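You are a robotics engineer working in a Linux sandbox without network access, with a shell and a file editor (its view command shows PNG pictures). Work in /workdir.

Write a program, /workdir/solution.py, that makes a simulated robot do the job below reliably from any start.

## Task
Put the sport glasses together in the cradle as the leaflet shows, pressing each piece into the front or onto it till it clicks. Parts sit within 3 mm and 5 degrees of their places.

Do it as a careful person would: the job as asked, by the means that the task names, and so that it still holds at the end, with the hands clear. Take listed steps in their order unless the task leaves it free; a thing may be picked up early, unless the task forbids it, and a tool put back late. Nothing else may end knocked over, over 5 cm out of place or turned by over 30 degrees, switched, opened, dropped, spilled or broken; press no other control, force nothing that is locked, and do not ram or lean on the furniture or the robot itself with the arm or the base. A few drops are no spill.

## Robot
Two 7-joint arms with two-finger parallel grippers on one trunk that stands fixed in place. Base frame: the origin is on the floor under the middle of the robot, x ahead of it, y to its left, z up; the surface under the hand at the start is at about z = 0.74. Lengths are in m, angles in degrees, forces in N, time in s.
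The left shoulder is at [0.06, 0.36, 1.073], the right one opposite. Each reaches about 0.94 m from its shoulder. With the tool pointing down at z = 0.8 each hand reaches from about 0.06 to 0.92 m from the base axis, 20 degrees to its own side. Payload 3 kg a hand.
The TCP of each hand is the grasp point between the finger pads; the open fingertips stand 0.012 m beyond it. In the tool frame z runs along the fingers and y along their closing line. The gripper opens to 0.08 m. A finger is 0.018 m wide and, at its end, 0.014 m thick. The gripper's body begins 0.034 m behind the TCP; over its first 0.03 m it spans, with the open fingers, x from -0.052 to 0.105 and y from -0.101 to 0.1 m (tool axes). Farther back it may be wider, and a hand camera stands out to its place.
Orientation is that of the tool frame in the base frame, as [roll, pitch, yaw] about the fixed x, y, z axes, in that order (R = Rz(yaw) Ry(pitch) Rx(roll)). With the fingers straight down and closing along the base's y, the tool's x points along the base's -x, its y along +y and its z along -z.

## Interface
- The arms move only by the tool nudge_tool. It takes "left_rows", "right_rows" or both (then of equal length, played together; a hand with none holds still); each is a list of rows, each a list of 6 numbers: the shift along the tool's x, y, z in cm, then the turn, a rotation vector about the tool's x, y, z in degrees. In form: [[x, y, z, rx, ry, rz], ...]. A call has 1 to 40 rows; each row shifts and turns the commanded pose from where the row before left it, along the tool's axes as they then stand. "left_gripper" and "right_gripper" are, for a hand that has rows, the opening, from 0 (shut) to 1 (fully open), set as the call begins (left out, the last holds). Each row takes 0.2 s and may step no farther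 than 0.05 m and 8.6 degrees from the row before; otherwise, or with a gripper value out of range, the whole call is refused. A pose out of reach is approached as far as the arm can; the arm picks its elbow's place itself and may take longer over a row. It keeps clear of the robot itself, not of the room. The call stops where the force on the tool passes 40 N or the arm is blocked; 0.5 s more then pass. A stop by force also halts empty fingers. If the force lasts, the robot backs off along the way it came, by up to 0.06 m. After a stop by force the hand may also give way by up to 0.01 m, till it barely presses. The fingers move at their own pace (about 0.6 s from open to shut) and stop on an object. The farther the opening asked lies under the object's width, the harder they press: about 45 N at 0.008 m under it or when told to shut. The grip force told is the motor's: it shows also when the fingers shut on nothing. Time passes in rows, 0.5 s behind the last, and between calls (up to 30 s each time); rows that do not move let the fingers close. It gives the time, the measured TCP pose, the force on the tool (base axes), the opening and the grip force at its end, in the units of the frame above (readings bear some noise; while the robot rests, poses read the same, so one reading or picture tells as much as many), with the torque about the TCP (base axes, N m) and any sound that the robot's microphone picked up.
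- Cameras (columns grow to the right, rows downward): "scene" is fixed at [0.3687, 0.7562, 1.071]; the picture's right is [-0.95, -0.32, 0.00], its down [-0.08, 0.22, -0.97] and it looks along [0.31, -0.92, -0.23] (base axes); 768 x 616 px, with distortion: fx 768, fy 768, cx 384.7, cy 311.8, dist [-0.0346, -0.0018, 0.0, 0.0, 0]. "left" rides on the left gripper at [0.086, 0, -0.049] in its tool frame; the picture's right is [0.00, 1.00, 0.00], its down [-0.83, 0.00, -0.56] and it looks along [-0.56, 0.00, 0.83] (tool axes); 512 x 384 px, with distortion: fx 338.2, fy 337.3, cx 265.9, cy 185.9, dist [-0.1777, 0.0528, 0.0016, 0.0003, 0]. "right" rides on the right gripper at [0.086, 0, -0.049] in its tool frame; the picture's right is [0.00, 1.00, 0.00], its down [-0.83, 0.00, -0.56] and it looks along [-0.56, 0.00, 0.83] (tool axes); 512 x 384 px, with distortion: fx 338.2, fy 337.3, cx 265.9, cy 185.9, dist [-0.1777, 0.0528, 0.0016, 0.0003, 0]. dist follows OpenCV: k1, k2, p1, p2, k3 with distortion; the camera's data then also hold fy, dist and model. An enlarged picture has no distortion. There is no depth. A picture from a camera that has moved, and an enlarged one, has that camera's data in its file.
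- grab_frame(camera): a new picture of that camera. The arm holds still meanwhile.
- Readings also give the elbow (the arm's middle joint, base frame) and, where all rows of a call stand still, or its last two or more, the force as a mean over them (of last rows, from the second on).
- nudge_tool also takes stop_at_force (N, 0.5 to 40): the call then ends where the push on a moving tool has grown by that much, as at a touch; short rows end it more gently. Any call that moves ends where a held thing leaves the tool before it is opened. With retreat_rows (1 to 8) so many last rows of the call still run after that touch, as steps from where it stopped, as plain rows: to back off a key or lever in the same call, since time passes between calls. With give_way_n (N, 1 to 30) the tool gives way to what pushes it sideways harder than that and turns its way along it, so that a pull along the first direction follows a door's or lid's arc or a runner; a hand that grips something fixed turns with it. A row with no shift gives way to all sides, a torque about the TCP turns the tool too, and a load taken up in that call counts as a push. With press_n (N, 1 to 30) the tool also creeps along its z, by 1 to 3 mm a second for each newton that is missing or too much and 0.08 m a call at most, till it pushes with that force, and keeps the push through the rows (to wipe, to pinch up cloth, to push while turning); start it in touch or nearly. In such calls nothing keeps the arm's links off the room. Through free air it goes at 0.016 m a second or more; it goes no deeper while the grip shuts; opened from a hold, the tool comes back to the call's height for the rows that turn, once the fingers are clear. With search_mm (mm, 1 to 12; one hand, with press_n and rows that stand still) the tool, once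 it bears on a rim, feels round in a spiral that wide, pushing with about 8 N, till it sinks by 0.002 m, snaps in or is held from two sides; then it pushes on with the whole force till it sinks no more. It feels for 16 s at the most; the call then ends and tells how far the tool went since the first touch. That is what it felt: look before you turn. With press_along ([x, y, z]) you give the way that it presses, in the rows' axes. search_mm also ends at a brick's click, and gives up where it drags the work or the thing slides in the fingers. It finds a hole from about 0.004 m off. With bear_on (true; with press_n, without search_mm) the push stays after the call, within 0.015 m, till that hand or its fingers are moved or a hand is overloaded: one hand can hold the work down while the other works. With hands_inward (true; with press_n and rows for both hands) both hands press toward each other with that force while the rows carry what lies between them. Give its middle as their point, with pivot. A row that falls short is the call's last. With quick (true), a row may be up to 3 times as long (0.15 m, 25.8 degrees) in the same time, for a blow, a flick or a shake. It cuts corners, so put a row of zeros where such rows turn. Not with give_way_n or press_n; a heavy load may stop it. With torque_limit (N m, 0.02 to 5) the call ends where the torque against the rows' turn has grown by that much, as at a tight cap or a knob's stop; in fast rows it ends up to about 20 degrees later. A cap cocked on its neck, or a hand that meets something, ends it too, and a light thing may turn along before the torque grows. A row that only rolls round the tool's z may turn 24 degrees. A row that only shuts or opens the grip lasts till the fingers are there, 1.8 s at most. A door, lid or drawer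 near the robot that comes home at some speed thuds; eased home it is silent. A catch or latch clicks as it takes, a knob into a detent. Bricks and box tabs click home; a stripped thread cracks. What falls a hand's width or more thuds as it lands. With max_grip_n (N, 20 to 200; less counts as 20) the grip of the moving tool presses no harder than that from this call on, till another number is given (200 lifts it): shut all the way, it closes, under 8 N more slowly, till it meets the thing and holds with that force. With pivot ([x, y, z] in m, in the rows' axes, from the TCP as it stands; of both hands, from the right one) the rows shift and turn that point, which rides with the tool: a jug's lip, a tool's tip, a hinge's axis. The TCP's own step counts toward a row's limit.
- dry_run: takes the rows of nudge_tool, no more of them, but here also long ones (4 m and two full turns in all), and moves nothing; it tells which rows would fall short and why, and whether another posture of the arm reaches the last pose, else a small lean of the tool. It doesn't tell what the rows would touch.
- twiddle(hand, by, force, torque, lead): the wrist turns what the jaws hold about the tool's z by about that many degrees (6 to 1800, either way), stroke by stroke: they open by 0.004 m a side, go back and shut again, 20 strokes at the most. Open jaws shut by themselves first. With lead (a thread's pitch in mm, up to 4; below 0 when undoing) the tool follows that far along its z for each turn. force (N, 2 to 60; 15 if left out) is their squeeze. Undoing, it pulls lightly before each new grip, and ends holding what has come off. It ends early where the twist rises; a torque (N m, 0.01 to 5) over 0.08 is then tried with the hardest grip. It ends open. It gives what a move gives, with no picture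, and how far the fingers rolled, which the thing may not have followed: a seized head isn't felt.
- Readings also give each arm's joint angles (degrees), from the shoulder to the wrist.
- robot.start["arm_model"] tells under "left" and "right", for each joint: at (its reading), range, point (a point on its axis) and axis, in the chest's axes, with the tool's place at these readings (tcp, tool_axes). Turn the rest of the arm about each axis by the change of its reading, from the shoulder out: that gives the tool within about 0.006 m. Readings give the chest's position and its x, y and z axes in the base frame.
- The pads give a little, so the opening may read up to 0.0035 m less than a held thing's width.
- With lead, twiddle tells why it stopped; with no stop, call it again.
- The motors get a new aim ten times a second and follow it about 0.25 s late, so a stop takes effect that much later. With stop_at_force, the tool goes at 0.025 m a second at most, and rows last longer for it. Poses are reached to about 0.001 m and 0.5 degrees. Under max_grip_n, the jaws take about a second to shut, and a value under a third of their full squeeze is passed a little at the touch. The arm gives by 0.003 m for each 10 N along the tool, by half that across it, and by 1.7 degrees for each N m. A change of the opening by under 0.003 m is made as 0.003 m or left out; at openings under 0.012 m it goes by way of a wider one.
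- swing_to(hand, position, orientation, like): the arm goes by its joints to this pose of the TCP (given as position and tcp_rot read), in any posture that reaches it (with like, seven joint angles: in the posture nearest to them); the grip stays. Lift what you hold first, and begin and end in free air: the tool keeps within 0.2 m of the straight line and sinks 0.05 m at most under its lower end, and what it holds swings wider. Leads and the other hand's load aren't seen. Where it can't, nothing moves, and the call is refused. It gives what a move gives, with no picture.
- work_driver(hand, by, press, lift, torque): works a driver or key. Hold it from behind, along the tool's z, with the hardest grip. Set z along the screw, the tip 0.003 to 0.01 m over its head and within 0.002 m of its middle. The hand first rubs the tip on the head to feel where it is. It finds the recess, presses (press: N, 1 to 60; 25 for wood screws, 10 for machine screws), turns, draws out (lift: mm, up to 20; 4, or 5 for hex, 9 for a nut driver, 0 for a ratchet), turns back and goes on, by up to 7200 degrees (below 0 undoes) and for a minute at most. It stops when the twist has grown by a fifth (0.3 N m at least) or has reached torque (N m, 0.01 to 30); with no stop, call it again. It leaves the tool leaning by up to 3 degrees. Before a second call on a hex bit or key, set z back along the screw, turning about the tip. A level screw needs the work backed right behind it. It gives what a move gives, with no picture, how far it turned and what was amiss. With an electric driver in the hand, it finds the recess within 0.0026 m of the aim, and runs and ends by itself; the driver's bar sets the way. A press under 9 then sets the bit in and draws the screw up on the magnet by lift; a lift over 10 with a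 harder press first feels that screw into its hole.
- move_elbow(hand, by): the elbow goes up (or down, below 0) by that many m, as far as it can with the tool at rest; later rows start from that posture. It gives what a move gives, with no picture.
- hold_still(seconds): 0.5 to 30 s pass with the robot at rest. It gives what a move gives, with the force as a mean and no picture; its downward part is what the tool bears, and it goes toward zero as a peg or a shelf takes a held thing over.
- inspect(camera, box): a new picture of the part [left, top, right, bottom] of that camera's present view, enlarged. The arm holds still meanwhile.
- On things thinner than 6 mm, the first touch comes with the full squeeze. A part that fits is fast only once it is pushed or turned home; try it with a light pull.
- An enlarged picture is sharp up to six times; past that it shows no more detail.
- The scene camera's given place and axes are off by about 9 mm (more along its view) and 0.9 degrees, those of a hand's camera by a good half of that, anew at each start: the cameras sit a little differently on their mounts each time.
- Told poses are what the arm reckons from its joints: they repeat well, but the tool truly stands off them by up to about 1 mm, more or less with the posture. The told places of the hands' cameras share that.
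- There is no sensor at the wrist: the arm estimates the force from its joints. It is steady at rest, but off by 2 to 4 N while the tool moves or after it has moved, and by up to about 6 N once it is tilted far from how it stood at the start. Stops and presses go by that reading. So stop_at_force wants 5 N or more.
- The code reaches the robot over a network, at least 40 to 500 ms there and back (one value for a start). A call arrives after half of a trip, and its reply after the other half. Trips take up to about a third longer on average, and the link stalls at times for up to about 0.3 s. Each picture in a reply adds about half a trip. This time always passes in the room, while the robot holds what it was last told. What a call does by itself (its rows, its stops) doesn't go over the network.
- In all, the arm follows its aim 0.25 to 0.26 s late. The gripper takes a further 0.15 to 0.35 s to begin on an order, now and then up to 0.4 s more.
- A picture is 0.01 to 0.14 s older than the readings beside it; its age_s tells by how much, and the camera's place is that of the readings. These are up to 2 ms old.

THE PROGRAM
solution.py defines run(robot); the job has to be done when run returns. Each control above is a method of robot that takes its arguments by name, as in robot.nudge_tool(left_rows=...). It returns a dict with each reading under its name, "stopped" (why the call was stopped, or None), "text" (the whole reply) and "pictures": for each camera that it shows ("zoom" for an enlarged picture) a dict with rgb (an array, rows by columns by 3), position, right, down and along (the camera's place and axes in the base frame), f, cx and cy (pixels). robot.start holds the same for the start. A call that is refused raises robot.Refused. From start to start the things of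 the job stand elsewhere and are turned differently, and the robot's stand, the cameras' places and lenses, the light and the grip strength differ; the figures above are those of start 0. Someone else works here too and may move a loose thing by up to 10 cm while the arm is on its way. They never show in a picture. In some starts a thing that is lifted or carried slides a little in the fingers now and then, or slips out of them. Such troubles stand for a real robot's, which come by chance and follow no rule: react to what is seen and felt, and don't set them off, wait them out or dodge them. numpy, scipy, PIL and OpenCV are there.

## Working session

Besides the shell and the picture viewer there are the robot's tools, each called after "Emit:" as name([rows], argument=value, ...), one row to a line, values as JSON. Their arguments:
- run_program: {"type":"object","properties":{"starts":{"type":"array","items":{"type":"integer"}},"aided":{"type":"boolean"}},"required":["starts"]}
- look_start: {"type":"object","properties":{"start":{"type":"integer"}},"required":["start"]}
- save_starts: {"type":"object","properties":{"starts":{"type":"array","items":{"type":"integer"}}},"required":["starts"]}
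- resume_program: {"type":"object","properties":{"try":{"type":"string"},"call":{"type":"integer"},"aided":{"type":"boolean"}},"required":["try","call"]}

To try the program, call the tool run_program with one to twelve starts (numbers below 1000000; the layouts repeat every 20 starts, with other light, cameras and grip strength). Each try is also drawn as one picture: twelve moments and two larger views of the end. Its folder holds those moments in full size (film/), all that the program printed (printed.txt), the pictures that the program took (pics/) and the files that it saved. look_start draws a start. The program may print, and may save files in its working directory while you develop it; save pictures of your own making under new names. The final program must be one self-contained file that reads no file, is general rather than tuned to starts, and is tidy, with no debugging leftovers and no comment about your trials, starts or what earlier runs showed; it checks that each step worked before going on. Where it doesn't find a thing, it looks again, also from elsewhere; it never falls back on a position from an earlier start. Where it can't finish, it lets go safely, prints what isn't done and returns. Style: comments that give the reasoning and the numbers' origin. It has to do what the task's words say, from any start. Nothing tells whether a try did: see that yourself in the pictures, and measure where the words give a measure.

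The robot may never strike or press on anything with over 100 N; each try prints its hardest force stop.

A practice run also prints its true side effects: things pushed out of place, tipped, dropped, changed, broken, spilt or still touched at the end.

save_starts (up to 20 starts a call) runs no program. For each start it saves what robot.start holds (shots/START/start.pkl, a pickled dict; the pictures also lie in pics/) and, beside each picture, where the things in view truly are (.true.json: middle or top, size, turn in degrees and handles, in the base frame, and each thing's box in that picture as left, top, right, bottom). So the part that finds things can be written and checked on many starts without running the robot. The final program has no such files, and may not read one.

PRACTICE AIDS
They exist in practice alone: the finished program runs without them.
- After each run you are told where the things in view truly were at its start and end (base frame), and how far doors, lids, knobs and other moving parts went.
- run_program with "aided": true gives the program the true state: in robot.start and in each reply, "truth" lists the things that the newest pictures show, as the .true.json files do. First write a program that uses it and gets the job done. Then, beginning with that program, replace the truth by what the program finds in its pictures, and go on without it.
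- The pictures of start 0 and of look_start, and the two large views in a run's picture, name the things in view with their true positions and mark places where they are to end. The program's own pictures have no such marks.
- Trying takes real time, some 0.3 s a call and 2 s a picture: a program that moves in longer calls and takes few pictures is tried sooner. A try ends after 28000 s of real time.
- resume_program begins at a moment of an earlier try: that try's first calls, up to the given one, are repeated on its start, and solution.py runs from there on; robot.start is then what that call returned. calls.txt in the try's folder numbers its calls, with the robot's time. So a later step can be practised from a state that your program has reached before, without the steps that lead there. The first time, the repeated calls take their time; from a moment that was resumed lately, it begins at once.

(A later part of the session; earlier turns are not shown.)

```bash
cd /workdir; cat dev/mods; wc dev/{core,room,arm,kit,parts,bench,plan,job}.py; cat dev/build.sh; cat dev/core.py dev/room.py dev/arm.py
```

```text
core room arm kit parts bench plan job
  350  1983 15005 dev/core.py
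   46   364  2404 dev/room.py
  243  1555 11866 dev/arm.py
   92   612  4552 dev/kit.py
  140  1222  8881 dev/parts.py
  298  1807 14891 dev/bench.py
  165  1223  9717 dev/plan.py
  338  2096 17354 dev/job.py
 1672 10862 84670 total
#!/bin/bash
# build.sh extra... : modules + dbg + extras -> solution.py
cd /workdir; (for m in $(cat dev/mods) dbg "$@"; do cat dev/$m.py; done) > solution.py; python3 -m py_compile solution.py
import copy
import heapq
import itertools
import math
from collections import namedtuple

import cv2
import numpy as np
from scipy.linalg import block_diag
from scipy.spatial.transform import Rotation


# ---------------------------------------------------------------- geometry
# Lengths are in mm and angles in degrees; a pose is a 4 x 4 matrix.

def shift(x=0.0, y=0.0, z=0.0):
    T = np.eye(4)
    T[:3, 3] = x, y, z
    return T


def turn(x=0.0, y=0.0, z=0.0):
    """The turn by a rotation vector."""
    T = np.eye(4)
    T[:3, :3] = cv2.Rodrigues(np.radians([float(x), float(y), float(z)]))[0]
    return T


def pose_of(position, axes):
    T = shift(*position)
    T[:3, :3] = axes[:3, :3]
    return T


def small(six):
    """A pose from three shifts and three turns."""
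    return pose_of(six[:3], turn(*six[3:6]))


def inv(T):
    return pose_of(-T[:3, :3].T @ T[:3, 3], T[:3, :3].T)


def apply(T, points):
    return np.asarray(points, float) @ T[:3, :3].T + T[:3, 3]


def rotvec(T):
    return Rotation.from_matrix(T[:3, :3]).as_rotvec(degrees=True)


def gap(A, B):
    """How far two poses are apart: (mm, degrees)."""
    D = inv(A) @ B
    return np.linalg.norm(D[:3, 3]), np.linalg.norm(rotvec(D))


def within(A, B, length, angle):
    return bool(np.all(np.less(gap(A, B), (length, angle))))


def raised(T, height):
    return shift(z=height) @ T


def unit(vectors):
    return vectors / (np.linalg.norm(vectors, axis=-1, keepdims=True) + 1e-12)


def heading(direction):
    return np.degrees(np.arctan2(direction[1], direction[0]))


AROUND = np.array([(0, 0, 0)] + [turn(z=yaw)[:3, 0] for yaw in range(0, 360, 60)])     # a point and six round it


def rectangle(x0, x1, y0, y1, z):
    return np.array([[x0, y0, z], [x1, y0, z], [x1, y1, z], [x0, y1, z]], float)


def block(x0, x1, y0, y1, z0, z1):
    return np.vstack([rectangle(x0, x1, y0, y1, z0), rectangle(x0, x1, y0, y1, z1)])


def rounded_block(size, radius):
    """Corners of a block round its middle, with the edges along z rounded."""
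    a, b, c = np.array(size) / 2
    arc = np.radians(np.linspace(0, 90, 7))
    quarter = np.c_[a - radius + radius * np.cos(arc), b - radius + radius * np.sin(arc), c + 0 * arc]
    return np.vstack([quarter * signs for signs in itertools.product((1, -1), repeat=3)])


# ---------------------------------------------------------------- pictures

class View:
    """A picture, with the pose of the tool that took it and the camera's mount on that tool."""

    def __init__(self, picture, tool, mount, white=1.0):
        self.rgb = (picture["rgb"] / white).astype(np.float32)
        self.tool = tool
        self.pose = tool @ mount
        self.focus = np.array([picture["f"], picture.get("fy", picture["f"])], float)
        self.centre = np.array([picture["cx"], picture["cy"]], float)
        self.dist = picture.get("dist")
        self.hidden = np.zeros(self.rgb.shape[:2], np.uint8)
        self.maps = {}

    def project(self, points, pose=None):
        p = apply(inv(self.pose if pose is None else pose), points)
        xy = p[..., :2] / np.maximum(p[..., 2:], 1.0)
        if self.dist is not None:
            k1, k2, p1, p2, k3 = self.dist
            x, y = xy[..., 0], xy[..., 1]
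            r2 = x * x + y * y
            radial = 1 + r2 * (k1 + r2 * (k2 + r2 * k3))
            xy = np.stack([x * radial + 2 * p1 * x * y + p2 * (r2 + 2 * x * x),
                           y * radial + p1 * (r2 + 2 * y * y) + 2 * p2 * x * y], -1)
        return xy * self.focus + self.centre

    def rays(self, pixels):
        """The directions in which pixels of an enlarged picture look."""
        xy = (np.asarray(pixels) - self.centre) / self.focus
        return unit(np.insert(xy, 2, 1, axis=-1)) @ self.pose[:3, :3].T

    def on_level(self, pixels, z):
        """Where they meet a level."""
        rays = self.rays(pixels)
        return self.pose[:3, 3] + rays * (z - self.pose[2, 3]) / np.minimum(rays[..., 2:], -0.01)

    def scale(self, point):
        """Pixels to the mm at a point."""
        return self.focus[0] / apply(inv(self.pose), point)[2]

    def map(self, feature):
        if feature not in self.maps:
            self.maps[feature] = feature(cv2.GaussianBlur(self.rgb, (0, 0), 0.8)).astype(np.float32)
        return self.maps[feature]

    def hide(self, corners, margin=4):
        """Rule out what lies behind a convex body, such as a finger."""
        hull = cv2.convexHull(np.clip(self.project(corners), -2e4, 2e4).astype(np.int32))
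        cv2.fillConvexPoly(self.hidden, hull, 1)
        cv2.polylines(self.hidden, [hull], True, 1, 2 * int(margin) + 1)

    def shows(self, pixels):
        return sample(self.hidden, pixels, outside=1) == 0


def sample(image, pixels, outside=0):
    flat = np.clip(pixels, -2e4, 2e4).astype(np.float32).reshape(len(pixels), -1, 2)
    values = cv2.remap(image, flat, None, cv2.INTER_LINEAR, borderValue=outside)
    return values.reshape(pixels.shape[:-1] + image.shape[2:])


def silhouette(view, T, corners):
    """The loop of a convex body's corners that forms its outline in a view."""
    pixels = view.project(apply(T, corners)).astype(np.float32)
    return corners[cv2.convexHull(pixels, returnPoints=False).ravel()]


def find_edges(view, T, loop, feature, reach, least):
    """Look across a closed loop of the model, up to `reach` pixels either way, for where the
    feature falls outward most steeply. Gives the loop's points, their outward normals in the
    picture, the pixels found and whether the fall there is at least `least`."""
    ends = np.vstack([loop, loop[:1]])
    pixels = view.project(apply(T, ends))
    steps = np.diff(pixels, axis=0)
    length = np.linalg.norm(steps, axis=1) + 1e-9
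    start = np.r_[0, np.cumsum(length)]
    at = np.linspace(0, start[-1], int(np.clip(start[-1] / 4, 8, 500)), endpoint=False) + 1e-6
    side = np.searchsorted(start, at) - 1
    points = ends[side] + (ends[side + 1] - ends[side]) * ((at - start[side]) / length[side])[:, None]
    along = steps[side] / length[side, None]
    clockwise = np.sign(np.sum(pixels[:-1, 0] * pixels[1:, 1] - pixels[1:, 0] * pixels[:-1, 1]))
    normals = clockwise * np.c_[along[:, 1], -along[:, 0]]
    middle = view.project(apply(T, points))

    offsets = np.arange(-np.ceil(reach) - 5, np.ceil(reach) + 5.1, 0.5)
    line = middle[:, None] + normals[:, None] * offsets[:, None]
    profile = np.mean([sample(view.map(feature), line + along[:, None] * k) for k in (-1.5, 0, 1.5)], 0)
    shown = view.shows(line)
    fall = np.where(shown[:, :-6] & shown[:, 6:], profile[:, :-6] - profile[:, 6:], 0)
    # Smooth shading falls beside the spot too, and an edge doesn't.
    fall = fall[:, 6:-6] - np.minimum(fall[:, :-12], fall[:, 12:]).clip(0)
    offsets = offsets[9:-9]
    best = 1 + np.argmax((fall * (1 - 0.4 * (offsets / offsets[-1]) ** 2))[:, 1:-1], axis=1)
    rows = np.arange(len(best))
    before, peak, after = fall[rows, best - 1], fall[rows, best], fall[rows, best + 1]
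    fine = np.clip(0.5 * (after - before) / np.maximum(2 * peak - before - after, 1e-6), -1, 1)
    found = middle + normals * (offsets[best] + 0.5 * fine)[:, None]
    keep = shown[:, len(offsets) // 2 + 3:len(offsets) // 2 + 16].all(1)
    return points[keep], normals[keep], found[keep], peak[keep] >= least


class Outline:
    """The outline of a model made of convex solids, each given by its corners. The feature is
    higher inside it than outside, by at least `least`."""

    def __init__(self, solids, feature, least, weight=1.0, only=None):
        self.solids, self.feature, self.least, self.weight, self.only = solids, feature, least, weight, only

    def mask(self, view, T):
        mask = np.zeros_like(view.hidden)
        for solid in self.solids:
            pixels = np.clip(view.project(apply(T, silhouette(view, T, solid))), -2e4, 2e4)
            cv2.fillConvexPoly(mask, np.round(pixels * 16).astype(np.int32), 1, shift=4)
        return mask

    def edges(self, view, T, reach):
        found = [find_edges(view, T, silhouette(view, T, solid), self.feature, reach, self.least)
                 for solid in self.solids]
        points, normals, pixels, strong = (np.concatenate(column) for column in zip(*found))
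        keep = self.only(points) if self.only else np.ones(len(points), bool)
        if len(self.solids) > 1 and len(points):
            keep &= sample(self.mask(view, T), view.project(apply(T, points)) + 2.5 * normals) == 0
        return points[keep], normals[keep], pixels[keep], strong[keep]


def fit(views, outlines, T, spread, reach, pivot=None, slack=1.0, mount=None, mount_spread=()):
    """Move a model till its outlines lie on the edges in the views. `spread` tells how far off
    the pose may be along and about the pivot's axes, `reach` how many mm to look for the edges at
    first. With `mount`, the camera's mount is fitted as well; else all views but the last may
    shift by `slack`, the arm's stated error. The last unknown is how much blur swells the outline.
    Gives the pose, the share of the outline that lies on an edge, and the mount."""
    scale = max(view.scale(T[:3, 3]) for view in views)
    fine = max(1.5, 0.3 * scale)        # what the pictures and the models are good for, in pixels
    spreads = np.r_[spread, np.full(3 * len(views) - 3, slack) if mount is None else mount_spread, fine]
    x = np.zeros(len(spreads))
    pivot = shift(*T[:3, 3]) if pivot is None else pivot
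    rest = inv(pivot) @ T

    def unpack(x):
        own, others = np.split(x * spreads, (6, -1))[:2]
        if mount is None:
            cameras = [shift(*by) @ view.pose for view, by in zip(views, np.r_[others, 0, 0, 0].reshape(-1, 3))]
        else:
            cameras = [view.tool @ mount @ small(others) for view in views]
        return pivot @ small(own) @ rest, cameras

    def as_seen(x):
        """Where the model has to be for each view, if the view keeps its told pose."""
        pose, cameras = unpack(x)
        return {view: view.pose @ inv(camera) @ pose for view, camera in zip(views, cameras)}

    def misses(x):
        poses = as_seen(x)
        return np.concatenate([np.sum((view.project(apply(poses[view], points)) - pixels) * normals, axis=1)
                               for view, _, points, normals, pixels, _ in seen]) + fine * np.tanh(x[-1])

    for radius in [*np.geomspace(max(reach * scale, 2 * fine), 2 * fine, 5), 2 * fine]:
        seen = [(view, outline.weight, *outline.edges(view, pose, radius))
                for view, pose in as_seen(x).items() for outline in outlines]
        weights = np.concatenate([s[1] * s[5] for s in seen])
        if np.count_nonzero(weights) < 10:
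            return T, 0.0, mount
        # A few samples at the end of a long thing tell as much as the many along its sides.
        normals = np.concatenate([s[3] for s in seen])
        rare = np.sum(normals @ np.linalg.inv(normals.T @ normals + np.eye(2)) * normals, axis=1)
        worth = (1 + rare / rare.mean()) / 2
        for width in np.maximum(radius / np.array([2, 4, 6]), fine):
            miss = misses(x)
            slope = np.column_stack([(misses(x + 1e-3 * e) - miss) * 1e3 for e in np.eye(len(x))])
            # Cauchy weights drop stray edges; neighbouring samples err alike, so each counts less than one.
            w = weights * worth / (1 + (miss / width) ** 2) ** 2 * 0.5 / width ** 2
            x = x - np.linalg.solve(slope.T @ (slope * w[:, None]) + np.eye(len(x)), slope.T @ (w * miss) + x)
            x[-1] = np.clip(x[-1], -1.5, 1.5)
    met = (1.5 - np.abs(misses(x)) / fine).clip(0, 1) * (weights > 0)
    pose, cameras = unpack(x)
    return pose, np.average(met, weights=worth), inv(views[-1].tool) @ cameras[-1]


# Features: all but the last two are ratios, so they bear shadows and any exposure.

def coolness(c):
    """Low on wood, yellow and red; about zero on grey, black and white; high on blue."""
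    return (c[..., 2] - c[..., 0]) / (c.sum(-1) + 20)


def warmth(c):
    return -coolness(c)


def redness(c):
    """Levelled off, so that faces that mirror the wood still count as red."""
    return np.tanh(8 * (c[..., 0] - 1.6 * c[..., 1] + 0.6 * c[..., 2]) / (c.sum(-1) + 20))


def yellowness(c):
    return (np.minimum(c[..., 0], c[..., 1]) - c[..., 2]) / (c.sum(-1) + 20)


def brightness(c):
    return np.sqrt(c.mean(-1) / 255)


def darkness(c):
    return -np.log(c.max(-1) + 25)


def whiteness(c):
    return 0.1 * np.log(c.mean(-1) + 10) - np.abs(coolness(c))


def blobs(view, colour, smooth):
    """The patches of a colour that are over `smooth` pixels thick, as contours."""
    mask = (view.map(colour.test) > 0) & (view.hidden == 0)
    kernel = cv2.getStructuringElement(cv2.MORPH_ELLIPSE, (int(smooth) | 1,) * 2)
    mask = cv2.morphologyEx(cv2.medianBlur(mask.astype(np.uint8), 3), cv2.MORPH_OPEN, kernel)
    return [c[:, 0].astype(np.float32) for c in cv2.findContours(mask, cv2.RETR_EXTERNAL, cv2.CHAIN_APPROX_NONE)[0]]


def is_white(c):
    return (np.abs(coolness(c)) < 0.05) & (c.min(-1) > 0.5 * np.median(c.min(-1)))


def is_black(c):
    return (np.abs(coolness(c) - 0.03) < 0.07) & (c.max(-1) < 0.6 * np.median(c.max(-1)))


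Colour = namedtuple("Colour", "test feature least")
WHITE = Colour(is_white, whiteness, 0.012)
BLACK = Colour(is_black, darkness, 0.1)
YELLOW = Colour(lambda c: yellowness(c) > 0.18, yellowness, 0.03)
RED = Colour(lambda c: redness(c) > 0.83, redness, 0.15)
BLUE = Colour(lambda c: coolness(c) > 0.12, coolness, 0.04)


def guesses(views, patches, corners, attitudes, count):
    """The poses, among some attitudes, in which a body best fills its patches of colour. Each
    tangent of a patch spans a plane with the camera, and the body touches all these planes."""
    around = np.radians(np.arange(0, 360, 15))
    outward = np.c_[np.cos(around), np.sin(around)]
    planes, levels, shifts = [], [], []
    for view, patch in zip(views, patches):
        touch = patch[np.argmax(patch @ outward.T, axis=0)]
        normals = unit(np.cross(view.rays(touch), view.rays(touch + outward[:, ::-1] * (1, -1))))
        trust = np.where(normals[:, 2:] > -0.2, 1, 0.2)     # shadow and tint blur the lower side
        planes += list(normals * trust)
        levels += list(normals * trust @ view.pose[:3, 3])
        shifts.append(outward * trust)
    levels = levels - np.array([(plane @ attitudes @ corners.T).max(1) for plane in planes]).T
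    places = levels @ np.linalg.pinv(planes).T
    miss, free = levels - places @ np.transpose(planes), block_diag(*shifts)     # a mere shift of a view doesn't count
    cost = np.sqrt(np.abs(miss - miss @ free @ np.linalg.pinv(free)) + 0.1).mean(1)
    symmetric = np.allclose(corners.mean(0), 0)
    for _ in range(count):
        best = np.argmin(cost)
        yield pose_of(places[best], attitudes[best])
        alike = np.sum(attitudes * attitudes[best], axis=1)
        cost[(np.abs(alike) if symmetric else alike).min(1) > np.cos(np.radians(15))] = np.inf


# ---------------------------------------------------------------- keeping clear
# Things and hands are stacks of boxes. A box is the matrix that maps the cube -1..1 onto it.

def box(x0, x1, y0, y1, z0, z1):
    half = np.abs([x1 - x0, y1 - y0, z1 - z0]) / 2
    return shift((x0 + x1) / 2, (y0 + y1) / 2, (z0 + z1) / 2) @ np.diag([*half, 1.0])


def mirrored(boxes, axis=0):
    flip = np.eye(4)
    flip[axis, axis] = -1
    return [*boxes, *(flip @ np.array(boxes))]


def clearance(mine, others, shifts=np.zeros((1, 3)), enough=10.0):
    """The least gap between two stacks of boxes, for each of some shifts of the first.
    Two boxes are apart if they are so along a normal of a face or of two edges."""
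    A, B = np.asarray(mine), np.asarray(others)
    normals = unit(B[:, :3, :3].swapaxes(1, 2))
    rough = (np.abs(np.einsum("bki,abi->abk", normals, A[:, None, :3, 3] - B[None, :, :3, 3]))
             - np.abs(normals[None] @ A[:, None, :3, :3]).sum(-1) - np.linalg.norm(B[:, :3, :3], axis=1))
    a, b = np.nonzero(rough.max(-1) < enough + np.linalg.norm(shifts, axis=1).max())
    if not len(a):
        return np.full(len(shifts), enough)
    A, B, theirs = A[a], B[b], normals[b]
    own = unit(A[:, :3, :3].swapaxes(1, 2))
    crossed = np.cross(own[:, :, None], theirs[:, None]).reshape(-1, 9, 3) + 1e-6 * theirs[:, :1]
    normals = np.concatenate([own, theirs, unit(crossed)], axis=1)
    extent = np.abs(normals @ A[:, :3, :3]).sum(-1) + np.abs(normals @ B[:, :3, :3]).sum(-1)
    apart = np.abs(normals @ ((A[:, :3, 3] - B[:, :3, 3])[:, :, None] + shifts.T)) - extent[:, :, None]
    return np.minimum(apart.max(1).min(0), enough)


# The hand in tool axes, as measured by touch and in pictures, with 2 to 3 mm of air added: its body in three
# steps, the box behind it, the camera in two steps, the camera's rod, the flange and its handle.
HAND = [box(-23, 23, -105, 105, -50, -32), box(-29, 29, -105, 105, -70, -45), box(-35, 35, -105, 105, -103, -65),
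        box(-55.5, -20, -24, 24, -90, -44), box(69, 101, -18, 18, -85, -47.5), box(90, 111, -18, 18, -88, -56),
        box(20, 80, -10, 10, -112, -60), box(-47, 47, -47, 47, -170, -100), box(-42, 42, -105, 105, -145, -100)]


def fingers(opening):
    inner = opening / 2
    return mirrored([box(-FINGER, FINGER, inner, inner + 15.5, -6, TIP),
                     box(-12, 12, inner + 7, inner + 29, -36, -6)], axis=1)


# ---------------------------------------------------------------- the arms

class Trouble(Exception):
    """A step did not work."""


class Lost(Exception):
    """The job can't be finished."""


TIP = 12.2          # the fingertips beyond the TCP
FINGER = 9.0        # half a finger's width
SLANT = 52.0        # the most that the hand may lean: at 53 degrees its body meets a level top
UPRIGHT = pose_of((0, 0, 0), np.array([[0, -1, 0], [-1, 0, 0], [0, 0, -1.0]]))


def attitude(yaw=0.0, tilt=0.0, lean=0.0):
    """The tool's axes. With all zero the fingers point down and close along x, and the camera is
    on the robot's side. Tilt turns about the closing line, raising the camera."""
    return turn(z=yaw) @ UPRIGHT @ turn(x=lean) @ turn(y=tilt)


def angles_of(T):
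    """Yaw, tilt and lean of a tool pose."""
    spin, lean, tilt = Rotation.from_matrix((UPRIGHT.T @ T)[:3, :3]).as_euler("ZXY", degrees=True)
    return np.array([-spin, tilt, lean])


def slant(T):
    return np.degrees(np.arccos(np.clip(-T[2, 2], -1, 1)))


class Arm:
    """One arm with its camera. Its poses are in the kit's frame, as this arm has measured it."""

    def __init__(self, robot, side, readings):
        self.robot, self.side, self.readings = robot, side, readings
        self.sign = 1 if side == "left" else -1
        # Until the board is found: the stated table height, straight ahead of the robot.
        self.kit = shift(600, 0, 749) @ turn(z=-90)
        self.aim = self.pose()
        self.rests = 1
        self.clicks = 0
        self.opening = self.width()
        told = robot.start["pictures"][side]
        axes = Rotation.from_matrix(np.column_stack([told["right"], told["down"], told["along"]])).as_matrix()
        self.mount = inv(self.kit @ self.aim) @ pose_of(np.asarray(told["position"]) * 1000, axes)
        self.lens = dict(told)
        self.white = 1.0
        chest = np.array(readings["chest position"])
        self.base = 1000 * (chest + robot.start["arm_model"][side]["point"][0])

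    # -- readings

    def pose(self):
        axes = Rotation.from_euler("xyz", self.readings[self.side + "_tcp_rot"], degrees=True).as_matrix()
        return inv(self.kit) @ pose_of(np.array(self.readings[self.side + "_position"]) * 1000, axes)

    def width(self):
        return self.readings[self.side + "_width"] * 1000

    def force(self):
        return self.kit[:3, :3].T @ self.readings[self.side + "_wrist_force"]

    def rebase(self, kit):
        """Take `kit`, given in the present frame, as the new frame."""
        self.kit = self.kit @ kit
        self.aim = inv(kit) @ self.aim

    # -- reach

    def shoulder(self):
        return apply(inv(self.kit), self.base)

    def facing(self, point):
        """The yaw at which the camera is on the shoulder's side of a point."""
        return heading(np.asarray(point)[:2] - self.shoulder()[:2]) - 90

    def twist(self, T):
        """About how far the last joint is from the middle of its range (-209 to 119 degrees)."""
        return (angles_of(T)[0] - self.facing(T[:3, 3]) + 45 * self.sign + 180) % 360 - 180

    def wrist(self, T):
        """The posture with the elbow up: the pose of the last link, how far the wrist joint is from the
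        shoulder, and by how many degrees the tool misses the directions in which the wrist flips (along
        the forearm, or bent back from it). From the arm's model: the wrist joint lies 207 mm behind the
        TCP and 88 mm beside it; the upper arm is 327 mm long, the forearm 393, its axis 12 degrees steeper."""
        shoulder, along = self.shoulder(), T[:3, 2]
        link = T[:3, 3] - 207 * along
        forearm = (link - shoulder) * (1, 1, 0)
        for _ in range(3):
            beside = unit(along * (forearm @ along) - forearm)
            x, y, z = link + 88 * beside - shoulder
            level = math.hypot(x, y)
            stretch = math.hypot(level, z)
            dip = math.acos(min((393 ** 2 + stretch ** 2 - 327 ** 2) / (786 * stretch), 1)) - math.atan2(z, level) + 0.21
            forearm = np.array([x, y, -level * math.tan(dip)]) * math.cos(dip) / level
        aside = (along[1] * x - along[0] * y) / level
        bent = -along[2] * math.cos(dip) - (along[0] * x + along[1] * y) / level * math.sin(dip)
        margin = math.hypot(aside, bent) if bent > 0 else abs(aside) + 0.4 * bent
        return pose_of(link, np.column_stack([beside, np.cross(along, beside), along])), stretch, math.degrees(margin)

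    def strain(self, T):
        """A rough cost of a pose, infinite if it is clearly out of reach."""
        _, stretch, margin = self.wrist(T)
        twist = self.twist(T)
        if not 260 < stretch < 717 or abs(twist) > 150 or margin < 12:
            return np.inf
        return ((max(stretch - 650, 0) / 40) ** 2 + (twist / 150) ** 4 + ((twist - 45 * self.sign) / 200) ** 2
                + (slant(T) / 70) ** 2 + (slant(T) / 60) ** 6 + (20 / margin) ** 4)

    def boxes(self, T, opening, load=()):
        return [*(T @ np.array([*fingers(opening), *HAND, *load])), self.wrist(T)[0] @ box(-55, 135, -70, 70, -60, 55)]

    def reaches(self, *goals, alone=False):
        """Whether the arm can go through some poses; if `alone`, once the other has made room."""
        poses = [T for A, B in zip((self.aim,) + goals, goals) for T in self.line(A, B, 400, 45)]
        try:
            reply = self.robot.dry_run(**{self.side + "_rows": self.rows(self.aim, poses)})
        except self.robot.Refused:
            return False
        return all(alone and "other arm" in why for key, why in reply.items() if "fall short" in key)

    def wound_up(self, limit=125):
        """Whether the wrist has flipped, or the shoulder's joints have crept round toward their ends at 164."""
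        joints = self.readings[self.side + "_joint angles"]
        return joints[5] < -5 or abs(joints[4]) > 150 or max(abs(joints[0]), abs(joints[2])) > limit

    def swing(self, goal):
        """Go by the joints to a pose, in about the posture of the start. Tells whether the robot found a way."""
        T = self.kit @ goal
        try:
            self.readings.update(self.robot.swing_to(
                hand=self.side, position=(T[:3, 3] / 1000).tolist(), like=[0, 0, 0, 125, 0, 55, 0],
                orientation=Rotation.from_matrix(T[:3, :3]).as_euler("xyz", degrees=True).tolist()))
        except self.robot.Refused:
            return False
        self.aim, self.rests = self.pose(), 0
        return True

    def line(self, A, B, step=45.0, angle=8.0):
        """Poses from A to B, turning the way round that the last joint allows."""
        ends = [np.r_[T[:3, 3], self.twist(T) + self.facing(T[:3, 3]) - 45 * self.sign, angles_of(T)[1:]]
                for T in (A, B)]
        change = ends[1] - ends[0]
        turned = np.linalg.norm(change[3:]) + 0.3 * min(abs(change[3]), abs(change[4]))
        count = int(max(np.linalg.norm(change[:3]) / step, turned / angle)) + 1
        return [pose_of(q[:3], attitude(*q[3:])) for q in np.linspace(*ends, count + 1)[1:]]

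    @staticmethod
    def rows(start, poses):
        steps = [inv(A) @ B for A, B in zip([start] + poses, poses)]
        return [[float(v) for v in np.r_[D[:3, 3] / 10, rotvec(D)]] for D in steps]

    # -- moves

    def play(self, poses, opening=None, **options):
        """Go through the poses, and keep track of the pose that the robot then aims at."""
        if opening is not None:
            self.opening = opening
            options[self.side + "_gripper"] = float(opening / 80)
        for first in range(0, len(poses), 40):
            batch = poses[first:first + 40]
            reply = self.robot.nudge_tool(**{self.side + "_rows": self.rows(self.aim, batch)}, **options)
            self.readings.update(reply)
            self.clicks += any(sound in str(reply.get("heard")) for sound in ("snap", "click"))
            if reply["stopped"]:
                self.aim, self.rests = self.pose(), 0
                break
            self.aim = batch[-1]
        return reply

    def move(self, *goals, opening=None, step=45.0):
        """Go through free air by straight lines. Two still rows let the tool settle before it is read."""
        poses = [T for A, B in zip((self.aim,) + goals, goals) for T in self.line(A, B, step)]
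        reply = self.play(poses + poses[-1:] * 2, opening)
        if reply["stopped"]:
            raise Trouble("the %s arm was stopped: %s" % (self.side, reply["stopped"]))
        # The aim itself can't be read: it is the mean of where the tool comes to rest about it.
        self.rests += 1
        miss = inv(self.aim) @ self.pose()
        self.aim = self.aim @ small(np.r_[miss[:3, 3], rotvec(miss)] / min(self.rests, 5))

    def creep(self, goal, stops, point=(0, 0, TIP)):
        """Go by stops toward a goal. Friction leaves the tool some 0.5 mm off its aim, so make up at
        each for how far a point of the tool has missed the last. Gives the aim that meets the goal."""
        fix = np.eye(4)
        for T in stops:
            self.move(fix @ T, step=max(gap(self.aim, T)[0] / 3, 1))
            now = self.pose()
            righted = pose_of((0, 0, 0), T @ inv(now)) if T is stops[0] else np.eye(4)
            fix = shift(*apply(T, point) - apply(righted @ now, point)) @ righted @ self.aim @ inv(T)
        return fix @ goal

    def touch(self, goal, force=5.0, step=0.8):
        """Go slowly toward a goal till the push has grown by a force. Gives what is left of the way."""
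        start = self.aim
        way = unit(goal[:3, 3] - start[:3, 3])
        if self.play(self.line(start, goal, step), stop_at_force=float(force))["stopped"]:
            # The robot now aims at the point of the line to which the tool has come.
            self.aim = shift(*way * (way @ (self.pose()[:3, 3] - start[:3, 3]))) @ start
        return way @ (goal[:3, 3] - self.aim[:3, 3])

    def jaws(self, opening, **options):
        """Open or shut, and wait till the fingers stand. A stop by force halts them, so it needs a new order."""
        if self.play([self.aim] * 4, opening, **options)["stopped"]:
            self.play([self.aim] * 4, opening, **options)
        for _ in range(4):
            before = self.width()
            self.play([self.aim])
            if abs(self.width() - before) < 0.3:
                break

    # -- pictures

    def viewpoint(self, point, distance, yaw=0.0, tilt=0.0):
        """The tool's pose that has a point in the middle of the picture."""
        axes = attitude(yaw, tilt)
        return pose_of(np.asarray(point) - apply(axes @ self.mount, (0, 0, distance)), axes)

    def picture(self, points=None, margin=4.0):
        """A whole picture, or one enlarged round the points."""
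        tool = self.pose()
        if points is None:
            picture = self.robot.grab_frame(camera=self.side)["pictures"][self.side]
        else:
            whole = View(self.lens, tool, self.mount)
            size = np.array(whole.rgb.shape[1::-1])
            pixels = whole.project(points)
            low, high = pixels.min(0), pixels.max(0)
            span = high - low + 2 * margin * whole.scale(np.mean(points, axis=0))
            half = size * np.clip(np.max(span / size), 1 / 6, 0.98) / 2     # sharp up to six times
            middle = np.clip((low + high) / 2, half, size - half)
            box = [int(round(v)) for v in np.r_[middle - half, middle + half]]
            picture = self.robot.inspect(camera=self.side, box=box)["pictures"]["zoom"]
        view = View(picture, tool, self.mount, self.white)
        for side in (1, -1):
            inner = self.width() / 2
            view.hide(apply(tool, block(-FINGER, FINGER, inner, inner + 15, -7, TIP) * (1, side, 1)))
            view.hide(apply(tool, block(-11, 11, inner + 8, inner + 28, -36, -5) * (1, side, 1)))
        return view
```

```bash
cd /workdir; cat dev/kit.py dev/parts.py
```

```text
# ---------------------------------------------------------------- finding the kit

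BOARD = (-265, 265, -195, 145)
TABLE, SLAB = -9.0, 14.0
CRADLE = [Outline([rectangle(-94.7, 94.7, -44.7, 44.7, 12)], coolness, 0.03, weight=0.1),
          Outline([rectangle(-85, 85, -35, 39, SLAB)], brightness, 0.05)]
GREY_ON_WOOD = [((-95, 95, -45, 45), 0, 6), ((-95, 95, -45, 45), 25, -3)]
WOOD_ON_BLUE = [(BOARD, 20, 1), (BOARD, 0, -2), (BOARD, -20, 1)]


def from_above(view, x, y, z):
    """The view redrawn on the level z over the grid x by y, and where it shows anything."""
    grid = np.stack([*np.meshgrid(x, y), np.full((len(y), len(x)), float(z))], -1)
    pixels = view.project(grid)
    return sample(view.rgb, pixels), view.shows(pixels)


def spot_cradle(view, sketch):
    """Match a colour sketch to a view. It is a sum of rectangles, each with a rim and a coolness."""
    cell = 3.0
    grid = np.arange(-600, 600, cell)
    rgb, shown = from_above(view, grid, grid, 6)
    seen = np.clip(coolness(rgb), -0.15, 0.05)
    seen = np.where(shown, seen - seen[shown].mean(), 0).astype(np.float32)
    near = np.arange(-360, 360.1, cell)
    best = (-np.inf, None)
    for yaw in np.arange(-30, 30.1, 1.5):
        x, y = np.moveaxis(np.stack(np.meshgrid(near, near), -1) @ turn(z=yaw)[:2, :2], -1, 0)
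        drawn = sum(cool * ((x > x0 - rim) & (x < x1 + rim) & (y > y0 - rim) & (y < y1 + rim))
                    for (x0, x1, y0, y1), rim, cool in sketch)
        _, score, _, at = cv2.minMaxLoc(cv2.matchTemplate(seen, drawn.astype(np.float32), cv2.TM_CCORR))
        if score > best[0]:
            best = score, shift(grid[at[0]] + 360, grid[at[1]] + 360) @ turn(z=yaw)
    return fit([view], CRADLE[:1], best[1], (10, 10, 0.01, 0.01, 0.01, 3), 12)[:2]


def locate_kit(arm):
    """Find the board from high up, trying several places."""
    for x, y in ((-80, -170), (-200, -120), (60, -120), (-80, -260), (-80, -30)):
        arm.move(pose_of((x, y, 320), attitude()), opening=80)
        kit, share = spot_cradle(arm.picture(), GREY_ON_WOOD + WOOD_ON_BLUE)
        if share > 0.6:
            return kit
    raise Trouble("the cradle was not found")


def calibrate(arm):
    """Look at the cradle from several sides: only the true mount of the camera makes the views agree.
    They tell little of its height, so that is felt."""
    ahead = arm.facing((0, 0))
    views = []
    for yaw, tilt, distance in ((0, -20, 230), (45, -8, 230), (10, 12, 220), (-45, -8, 230), (-90, 0, 230),
                                (-65, -20, 260), (25, -20, 260)):
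        arm.move(arm.viewpoint((0, 0, SLAB), distance, ahead + arm.sign * yaw, tilt), opening=80)
        views.append(arm.picture(block(-95, 95, -45, 45, 0, SLAB), 12))
        if len(views) >= 5:
            kit, share, mount = fit(views, CRADLE[:1], np.eye(4), (15, 15, 8, 0.1, 0.1, 2), 16,
                                    mount=arm.mount, mount_spread=(8, 8, 8, 1, 1, 1))
            if share > 0.6:
                break
    else:
        raise Trouble("the %s camera could not be calibrated" % arm.side)
    kit, _, mount = fit(views, CRADLE, kit, (3, 3, 3, 0.1, 0.1, 1), 2, mount=mount, mount_spread=(3, 3, 3, 1, 1, 1))

    on_slab = kit @ pose_of((-40 * arm.sign, 0, SLAB + TIP), attitude())
    arm.move(raised(on_slab, 60), opening=0)
    for _ in range(3):
        arm.move(raised(on_slab, 8), step=20)
        arm.touch(raised(on_slab, -9))
        rise = arm.pose()[2, 3] - on_slab[2, 3]
        if abs(rise) < 4:
            break
    else:
        raise Trouble("the cradle was not felt where it was seen")
    kit, _, arm.mount = fit(views, CRADLE, raised(kit, rise), (1, 1, 0, 0.1, 0.1, 1), 2,
                            mount=raised(mount, -rise), mount_spread=(1, 1, 1, 1, 1, 1))
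    # Last, make it agree with the fingers: their pads stand out black against the slab, 16.7 by 15.5 mm.
    arm.move(raised(on_slab, 10))
    pads = block(FINGER, FINGER, -8.35, 8.35, -5.6, 9.9)
    view = arm.picture(apply(arm.pose(), pads))
    view.hidden[:] = 0
    outline = Outline([pads], darkness, 0.1, only=lambda p: p[:, 2] > -4)
    tool, share, _ = fit([view], [outline], view.tool, (1, 1, 0, 0, 0, 0), 2.5)
    if share > 0.5:
        arm.mount = inv(tool) @ view.pose
    arm.move(raised(on_slab, 180), opening=80)
    slab = apply(kit, [rectangle(-x, x, 0, 22, SLAB) for x in range(5, 60, 5)])
    white = np.median([sample(view.rgb, view.project(slab, view.tool @ arm.mount)) for view in views], (0, 1, 2))
    arm.white = white / white.mean()
    arm.rebase(kit)


# ---------------------------------------------------------------- the parts

def prism(loop, z0, z1):
    return np.vstack([np.c_[loop, np.full(len(loop), float(z))] for z in (z0, z1)])


def grown(loop, by):
    along = np.roll(loop, -1, 0) - loop
    along /= np.linalg.norm(along, axis=1)[:, None]
    along += np.roll(along, 1, 0)
    return loop + by * along[:, ::-1] * (1, -1) / np.linalg.norm(along, axis=1)[:, None]


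LENS = np.array([
    (21.3, -16.2), (22.5, -13.8), (24, -8.6), (25.6, 3.5), (26, 9.4), (25.8, 13.9), (25.2, 17), (24.3, 17.9),
    (21.8, 19.1), (16, 20.05), (6, 20.5), (-4, 20.55), (-13, 20.25), (-18, 19.9), (-23, 19), (-25.2, 17.8),
    (-25.95, 15.2), (-25.7, 10), (-24.8, 4), (-23, -4.4), (-21.4, -9.5), (-19.6, -13.6), (-17.9, -15.9),
    (-15.6, -17.75), (-12.8, -19), (-8.8, -19.9), (-2.5, -20.5), (4.5, -20.55), (11, -20.2), (15.8, -19.3),
    (19.3, -18)])
HALF_FRONT = [block(-1, 70, 19, 27.45, 0, 4.45), block(60, 70, -16.8, 20, 0, 4.45),
              prism(grown(LENS, 4.05) + (37.2, -2.9), 0, 4.45),
              rounded_block((8.9, 44.2, 12.5), 1.8) + (70.55, 5.3, 6.25), block(26, 42, 22.3, 24.3, 4, 10.2)]


def free_edges(p):
    """Which points of the front's outline no fitted piece can hide or mimic."""
    return (p[:, 1] > 22) | (p[:, 1] < -16) | (abs(p[:, 0]) > 71) | (p[:, 1] < 2) & (abs(p[:, 0]) < 30)


def section(x, y, z, thick, wide, bevel=0.8):
    return np.vstack([rectangle(-thick / 2, thick / 2, bevel - wide / 2, wide / 2 - bevel, 0),
                      rectangle(bevel - thick / 2, thick / 2 - bevel, -wide / 2, wide / 2, 0)]) + (x, y, z)


SHAFT = [section(0, 0, 8, 3.9, 11.1), section(1.35, 0, 58.6, 3.6, 10), section(-2.45, -2, 89.8, 3.6, 8.5),
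         section(-6.9, -6, 108.5, 3.6, 7)]
STUB = np.vstack([section(-6.9, -6, 108, 3.5, 5.6, 0), section(-6.9, -6, 129.4, 3.5, 5.6, 0),
                  section(-6.9, -6, 130.2, 1.9, 4, 0)])
TEMPLE = [block(-1.95, 1.95, -4, 4, 0.3, 8.5), *map(np.vstack, zip(SHAFT, SHAFT[1:])), STUB]
SHIELD = [block(-1.45, 1.45, -6, 6, 0.3, 8.6),
          prism([(9, 8.2), (-12, 8.2), (-12, 19.3), (-9.7, 24), (-2.5, 37.1), (1.5, 40.1), (5, 41.2), (8, 40.7),
                 (9, 38.5)], -1.45, 1.45)[:, [2, 0, 1]]]


class Piece:
    """A piece of the kit.
    solids   convex bodies that give its outline, each by its corners
    bulk     boxes round it, 1 mm wider; by default one box round all
    holds    boxes whose faces along the given axis the jaws may take, each with a cost;
             from 2 on they serve only to fetch the piece
    mate, seat, travel   what it goes into, its pose there and the length of the way in
    let_go   how far above the seat the hand must get it; below 0, it has room to slide in the jaws
    hole     the size of the hole in its foot, if it looks the same either way up"""

    def __init__(self, name, colour, solids, bulk=None, holds=(), pose=None, side=1, mate=None, seat=(0, 0, 0),
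                 travel=6.0, let_go=-2.0, hole=None, wobble=0.0, squeeze=200, only=None, post=None):
        mirror = np.diag([side, 1, 1, 1.0])
        self.name, self.colour, self.mate, self.hole, self.post = name, colour, mate, hole, post
        self.travel, self.let_go, self.wobble, self.squeeze = travel, let_go, wobble, squeeze
        self.solids = [apply(mirror, solid) for solid in solids]
        self.outlines = [Outline(self.solids, colour.feature, colour.least, only=only)]
        self.corners = np.vstack(self.solids)
        low, high = self.corners.min(0), self.corners.max(0)
        self.middle, self.size = (low + high) / 2, high - low
        self.bulk = mirror @ np.array(bulk) if bulk else np.array([box(*np.c_[low, high].ravel())])
        self.holds = [(axis, mirror @ faces, cost) for axis, faces, cost in holds]
        self.seat = shift(*apply(mirror, seat))
        self.foot = np.array([0, 0, low[2]])
        self.lies = pose            # where it was last seen or put
        self.sure = pose is not None
        self.fell = None            # the spot over which it was missed from the hand
        self.fast = False           # clicked in
        self.failed = []            # tool poses at which a grip has come to nothing

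    def pose(self):
        return self.home() if self.fast else self.lies

    def home(self):
        return self.mate.pose() @ self.seat

    def in_slot(self):
        return self.wobble > 0 and self.lies[2, 2] > 0.95


def the_kit():
    """The cradle, and the pieces in the leaflet's order. Sizes and the places of the board's fixed
    stands were measured in calibrated pictures; the pads and ear grips may lie anywhere."""
    pins = [box(u - r, u + r, v - r, v + r, SLAB, 20) for u, v, r in ((13, 34.3, 4), (79, 8, 4), (60, -25, 4), (0, -17, 7))]
    cradle = Piece("cradle", WHITE, [block(-95, 95, -45, 45, 0, SLAB)], pose=np.eye(4),
                   bulk=[box(-96, 96, -46, 46, 0, 12), box(-86, 86, -36, 40, 0, SLAB), *mirrored(pins)])
    cradle.outlines = CRADLE
    front = Piece("front", RED, [solid * (side, 1, 1) for solid in HALF_FRONT for side in (1, -1)],
                  bulk=mirrored([box(0, 70, -28.5, 28.5, 0, 4.45), box(65.1, 76, -17.8, 28.4, 0, 12.5),
                                 box(25, 43, 21.3, 25.3, 0, 10.5), box(8.5, 13.5, -7.5, -2.5, 0, 10.6)]),
                  holds=[(0, faces, 0) for faces in mirrored([box(66.1, 75, -2, 12, 5, 12)])],
                  pose=shift(-172.3, 99.8, 12), mate=cradle, seat=(0, 3, SLAB), let_go=-0.7, only=free_edges)
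    sides = (-1, 1)
    lenses = [Piece("lens", BLUE, [prism(LENS, -1, 1)],
                    holds=[(1, box(-6, 8, -20.5, 20.5, -1, 1), 0), (0, box(-25.9, 25.9, 9, 15, -1, 1), 2)],
                    pose=shift(-185 + 42.5 * side, -16.3, 15), side=side, mate=front, seat=(37.2, -2.9, 2.6),
                    travel=11.5, let_go=11.5, squeeze=20) for side in sides]
    nose_pads = [Piece("nose pad", WHITE, [rounded_block((7.2, 15, 10.9), 3.1)],
                       holds=[(0, box(-3.6, 3.6, -4.4, 4.4, -5.3, 5.3), 0), (1, box(0, 0, -7.5, 7.5, -5.3, 5.3), 0.3),
                              (2, box(-3.3, 3.3, -6, 6, -5.5, 5.5), 0)],
                       side=side, mate=front, seat=(11, -4.95, 9.95), hole=(3.2, 3.2)) for side in sides]
    brow_pads = [Piece("brow pad", BLACK, [rounded_block((43.8, 7.85, 10.8), 2.4)],
                       holds=[(0, box(-22, 22, -1, 1, -5.3, 5.3), 0.3), (1, box(-8, 8, -4, 4, -5.3, 5.3), 0),
                              (2, box(-10, 10, -3.8, 3.8, -5.5, 5.5), 0),
                              *((axis, end, 2) for axis in (1, 2) for end in mirrored([box(12, 21, -4, 4, -5.5, 5.5)]))],
                       side=side, mate=front, seat=(34, 23.3, 9.95), hole=(16, 2.2)) for side in sides]
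    shields = [Piece("side shield", BLACK, SHIELD, bulk=[box(-2.5, 2.5, -13, 10, 0, 41.2)],
                     holds=[(0, box(-1.45, 1.45, -6, 8, 22, 36), 0), (1, box(-1.4, 1.4, -12, 9, 9, 19), 1.5)],
                     pose=shift(185 + 42.5 * side, 15.5, 2.2), side=side, mate=front, seat=(70.5, -5.9, 4.5),
                     travel=8, wobble=1, only=lambda p: p[:, 2] > 8.1) for side in sides]
    temples = [Piece("temple", RED, TEMPLE,
                     bulk=[box(-3, 4.2, -6.5, 6.5, 0, 60), box(-5.3, 4.2, -7.3, 6, 60, 90),
                           box(-9.7, 0.4, -10.5, 3.3, 90, 108), box(-9.7, -4.1, -9.8, -2.2, 108, 130.2)],
                     holds=[(axis, box(-8.65, -5.15, -8.8, -3.2, 114, 125), 0.5 * axis) for axis in (0, 1)],
                     pose=shift(185 + 42.5 * side, 95.5, 2.3), side=side, mate=front, seat=(70.5, 16.6, 4.5),
                     travel=8, wobble=3, only=lambda p: p[:, 2] > 20) for side in sides]
    ear_grips = [Piece("ear grip", YELLOW, [rounded_block((8.4, 11.8, 29.8), 3.2)],
                       holds=[(0, box(-4.2, 4.2, -2.7, 2.7, -9, 9), 0), (1, box(-0.8, 0.8, -6, 6, -9, 9), 0),
                              (2, box(-3.5, 3.5, -5, 5, -15, 15), 0.5)],
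                       side=side, mate=front, seat=(63.6, 10.6, 127.5), travel=22, hole=(3.6, 5.8), post=temple)
                 for side, temple in zip(sides, temples)]
    return cradle, [front, *lenses, *nose_pads, *brow_pads, *shields, *temples, *ear_grips]


def stand(u, v, wide, deep, high):
    return [box(x - wide / 2 - 1, x + wide / 2 + 1, v - deep / 2 - 1, v + deep / 2 + 1, 0, high) for x in u]


GROUND = [box(-400, 900, -330, 600, -60, TABLE), box(*BOARD, -20, 0)]
# The stands of the front, lenses, shields, temples and ear grips; the jobs next door on the left and right.
FIXTURES = [*stand((-240.5, -104.5), 100, 10, 76, 12), *stand((-227.5, -142.5), -16, 26, 26, 13.5),
            *stand((142.5, 227.5), 15.5, 21, 37, 10), *stand((142.5, 227.5), 95.5, 25, 33, 20),
            *stand((142.5, 227.5), -57, 6, 8, 14), box(-900, -335, -60, 400, TABLE, 110),
            box(320, 900, 270, 500, TABLE, 260)]
```

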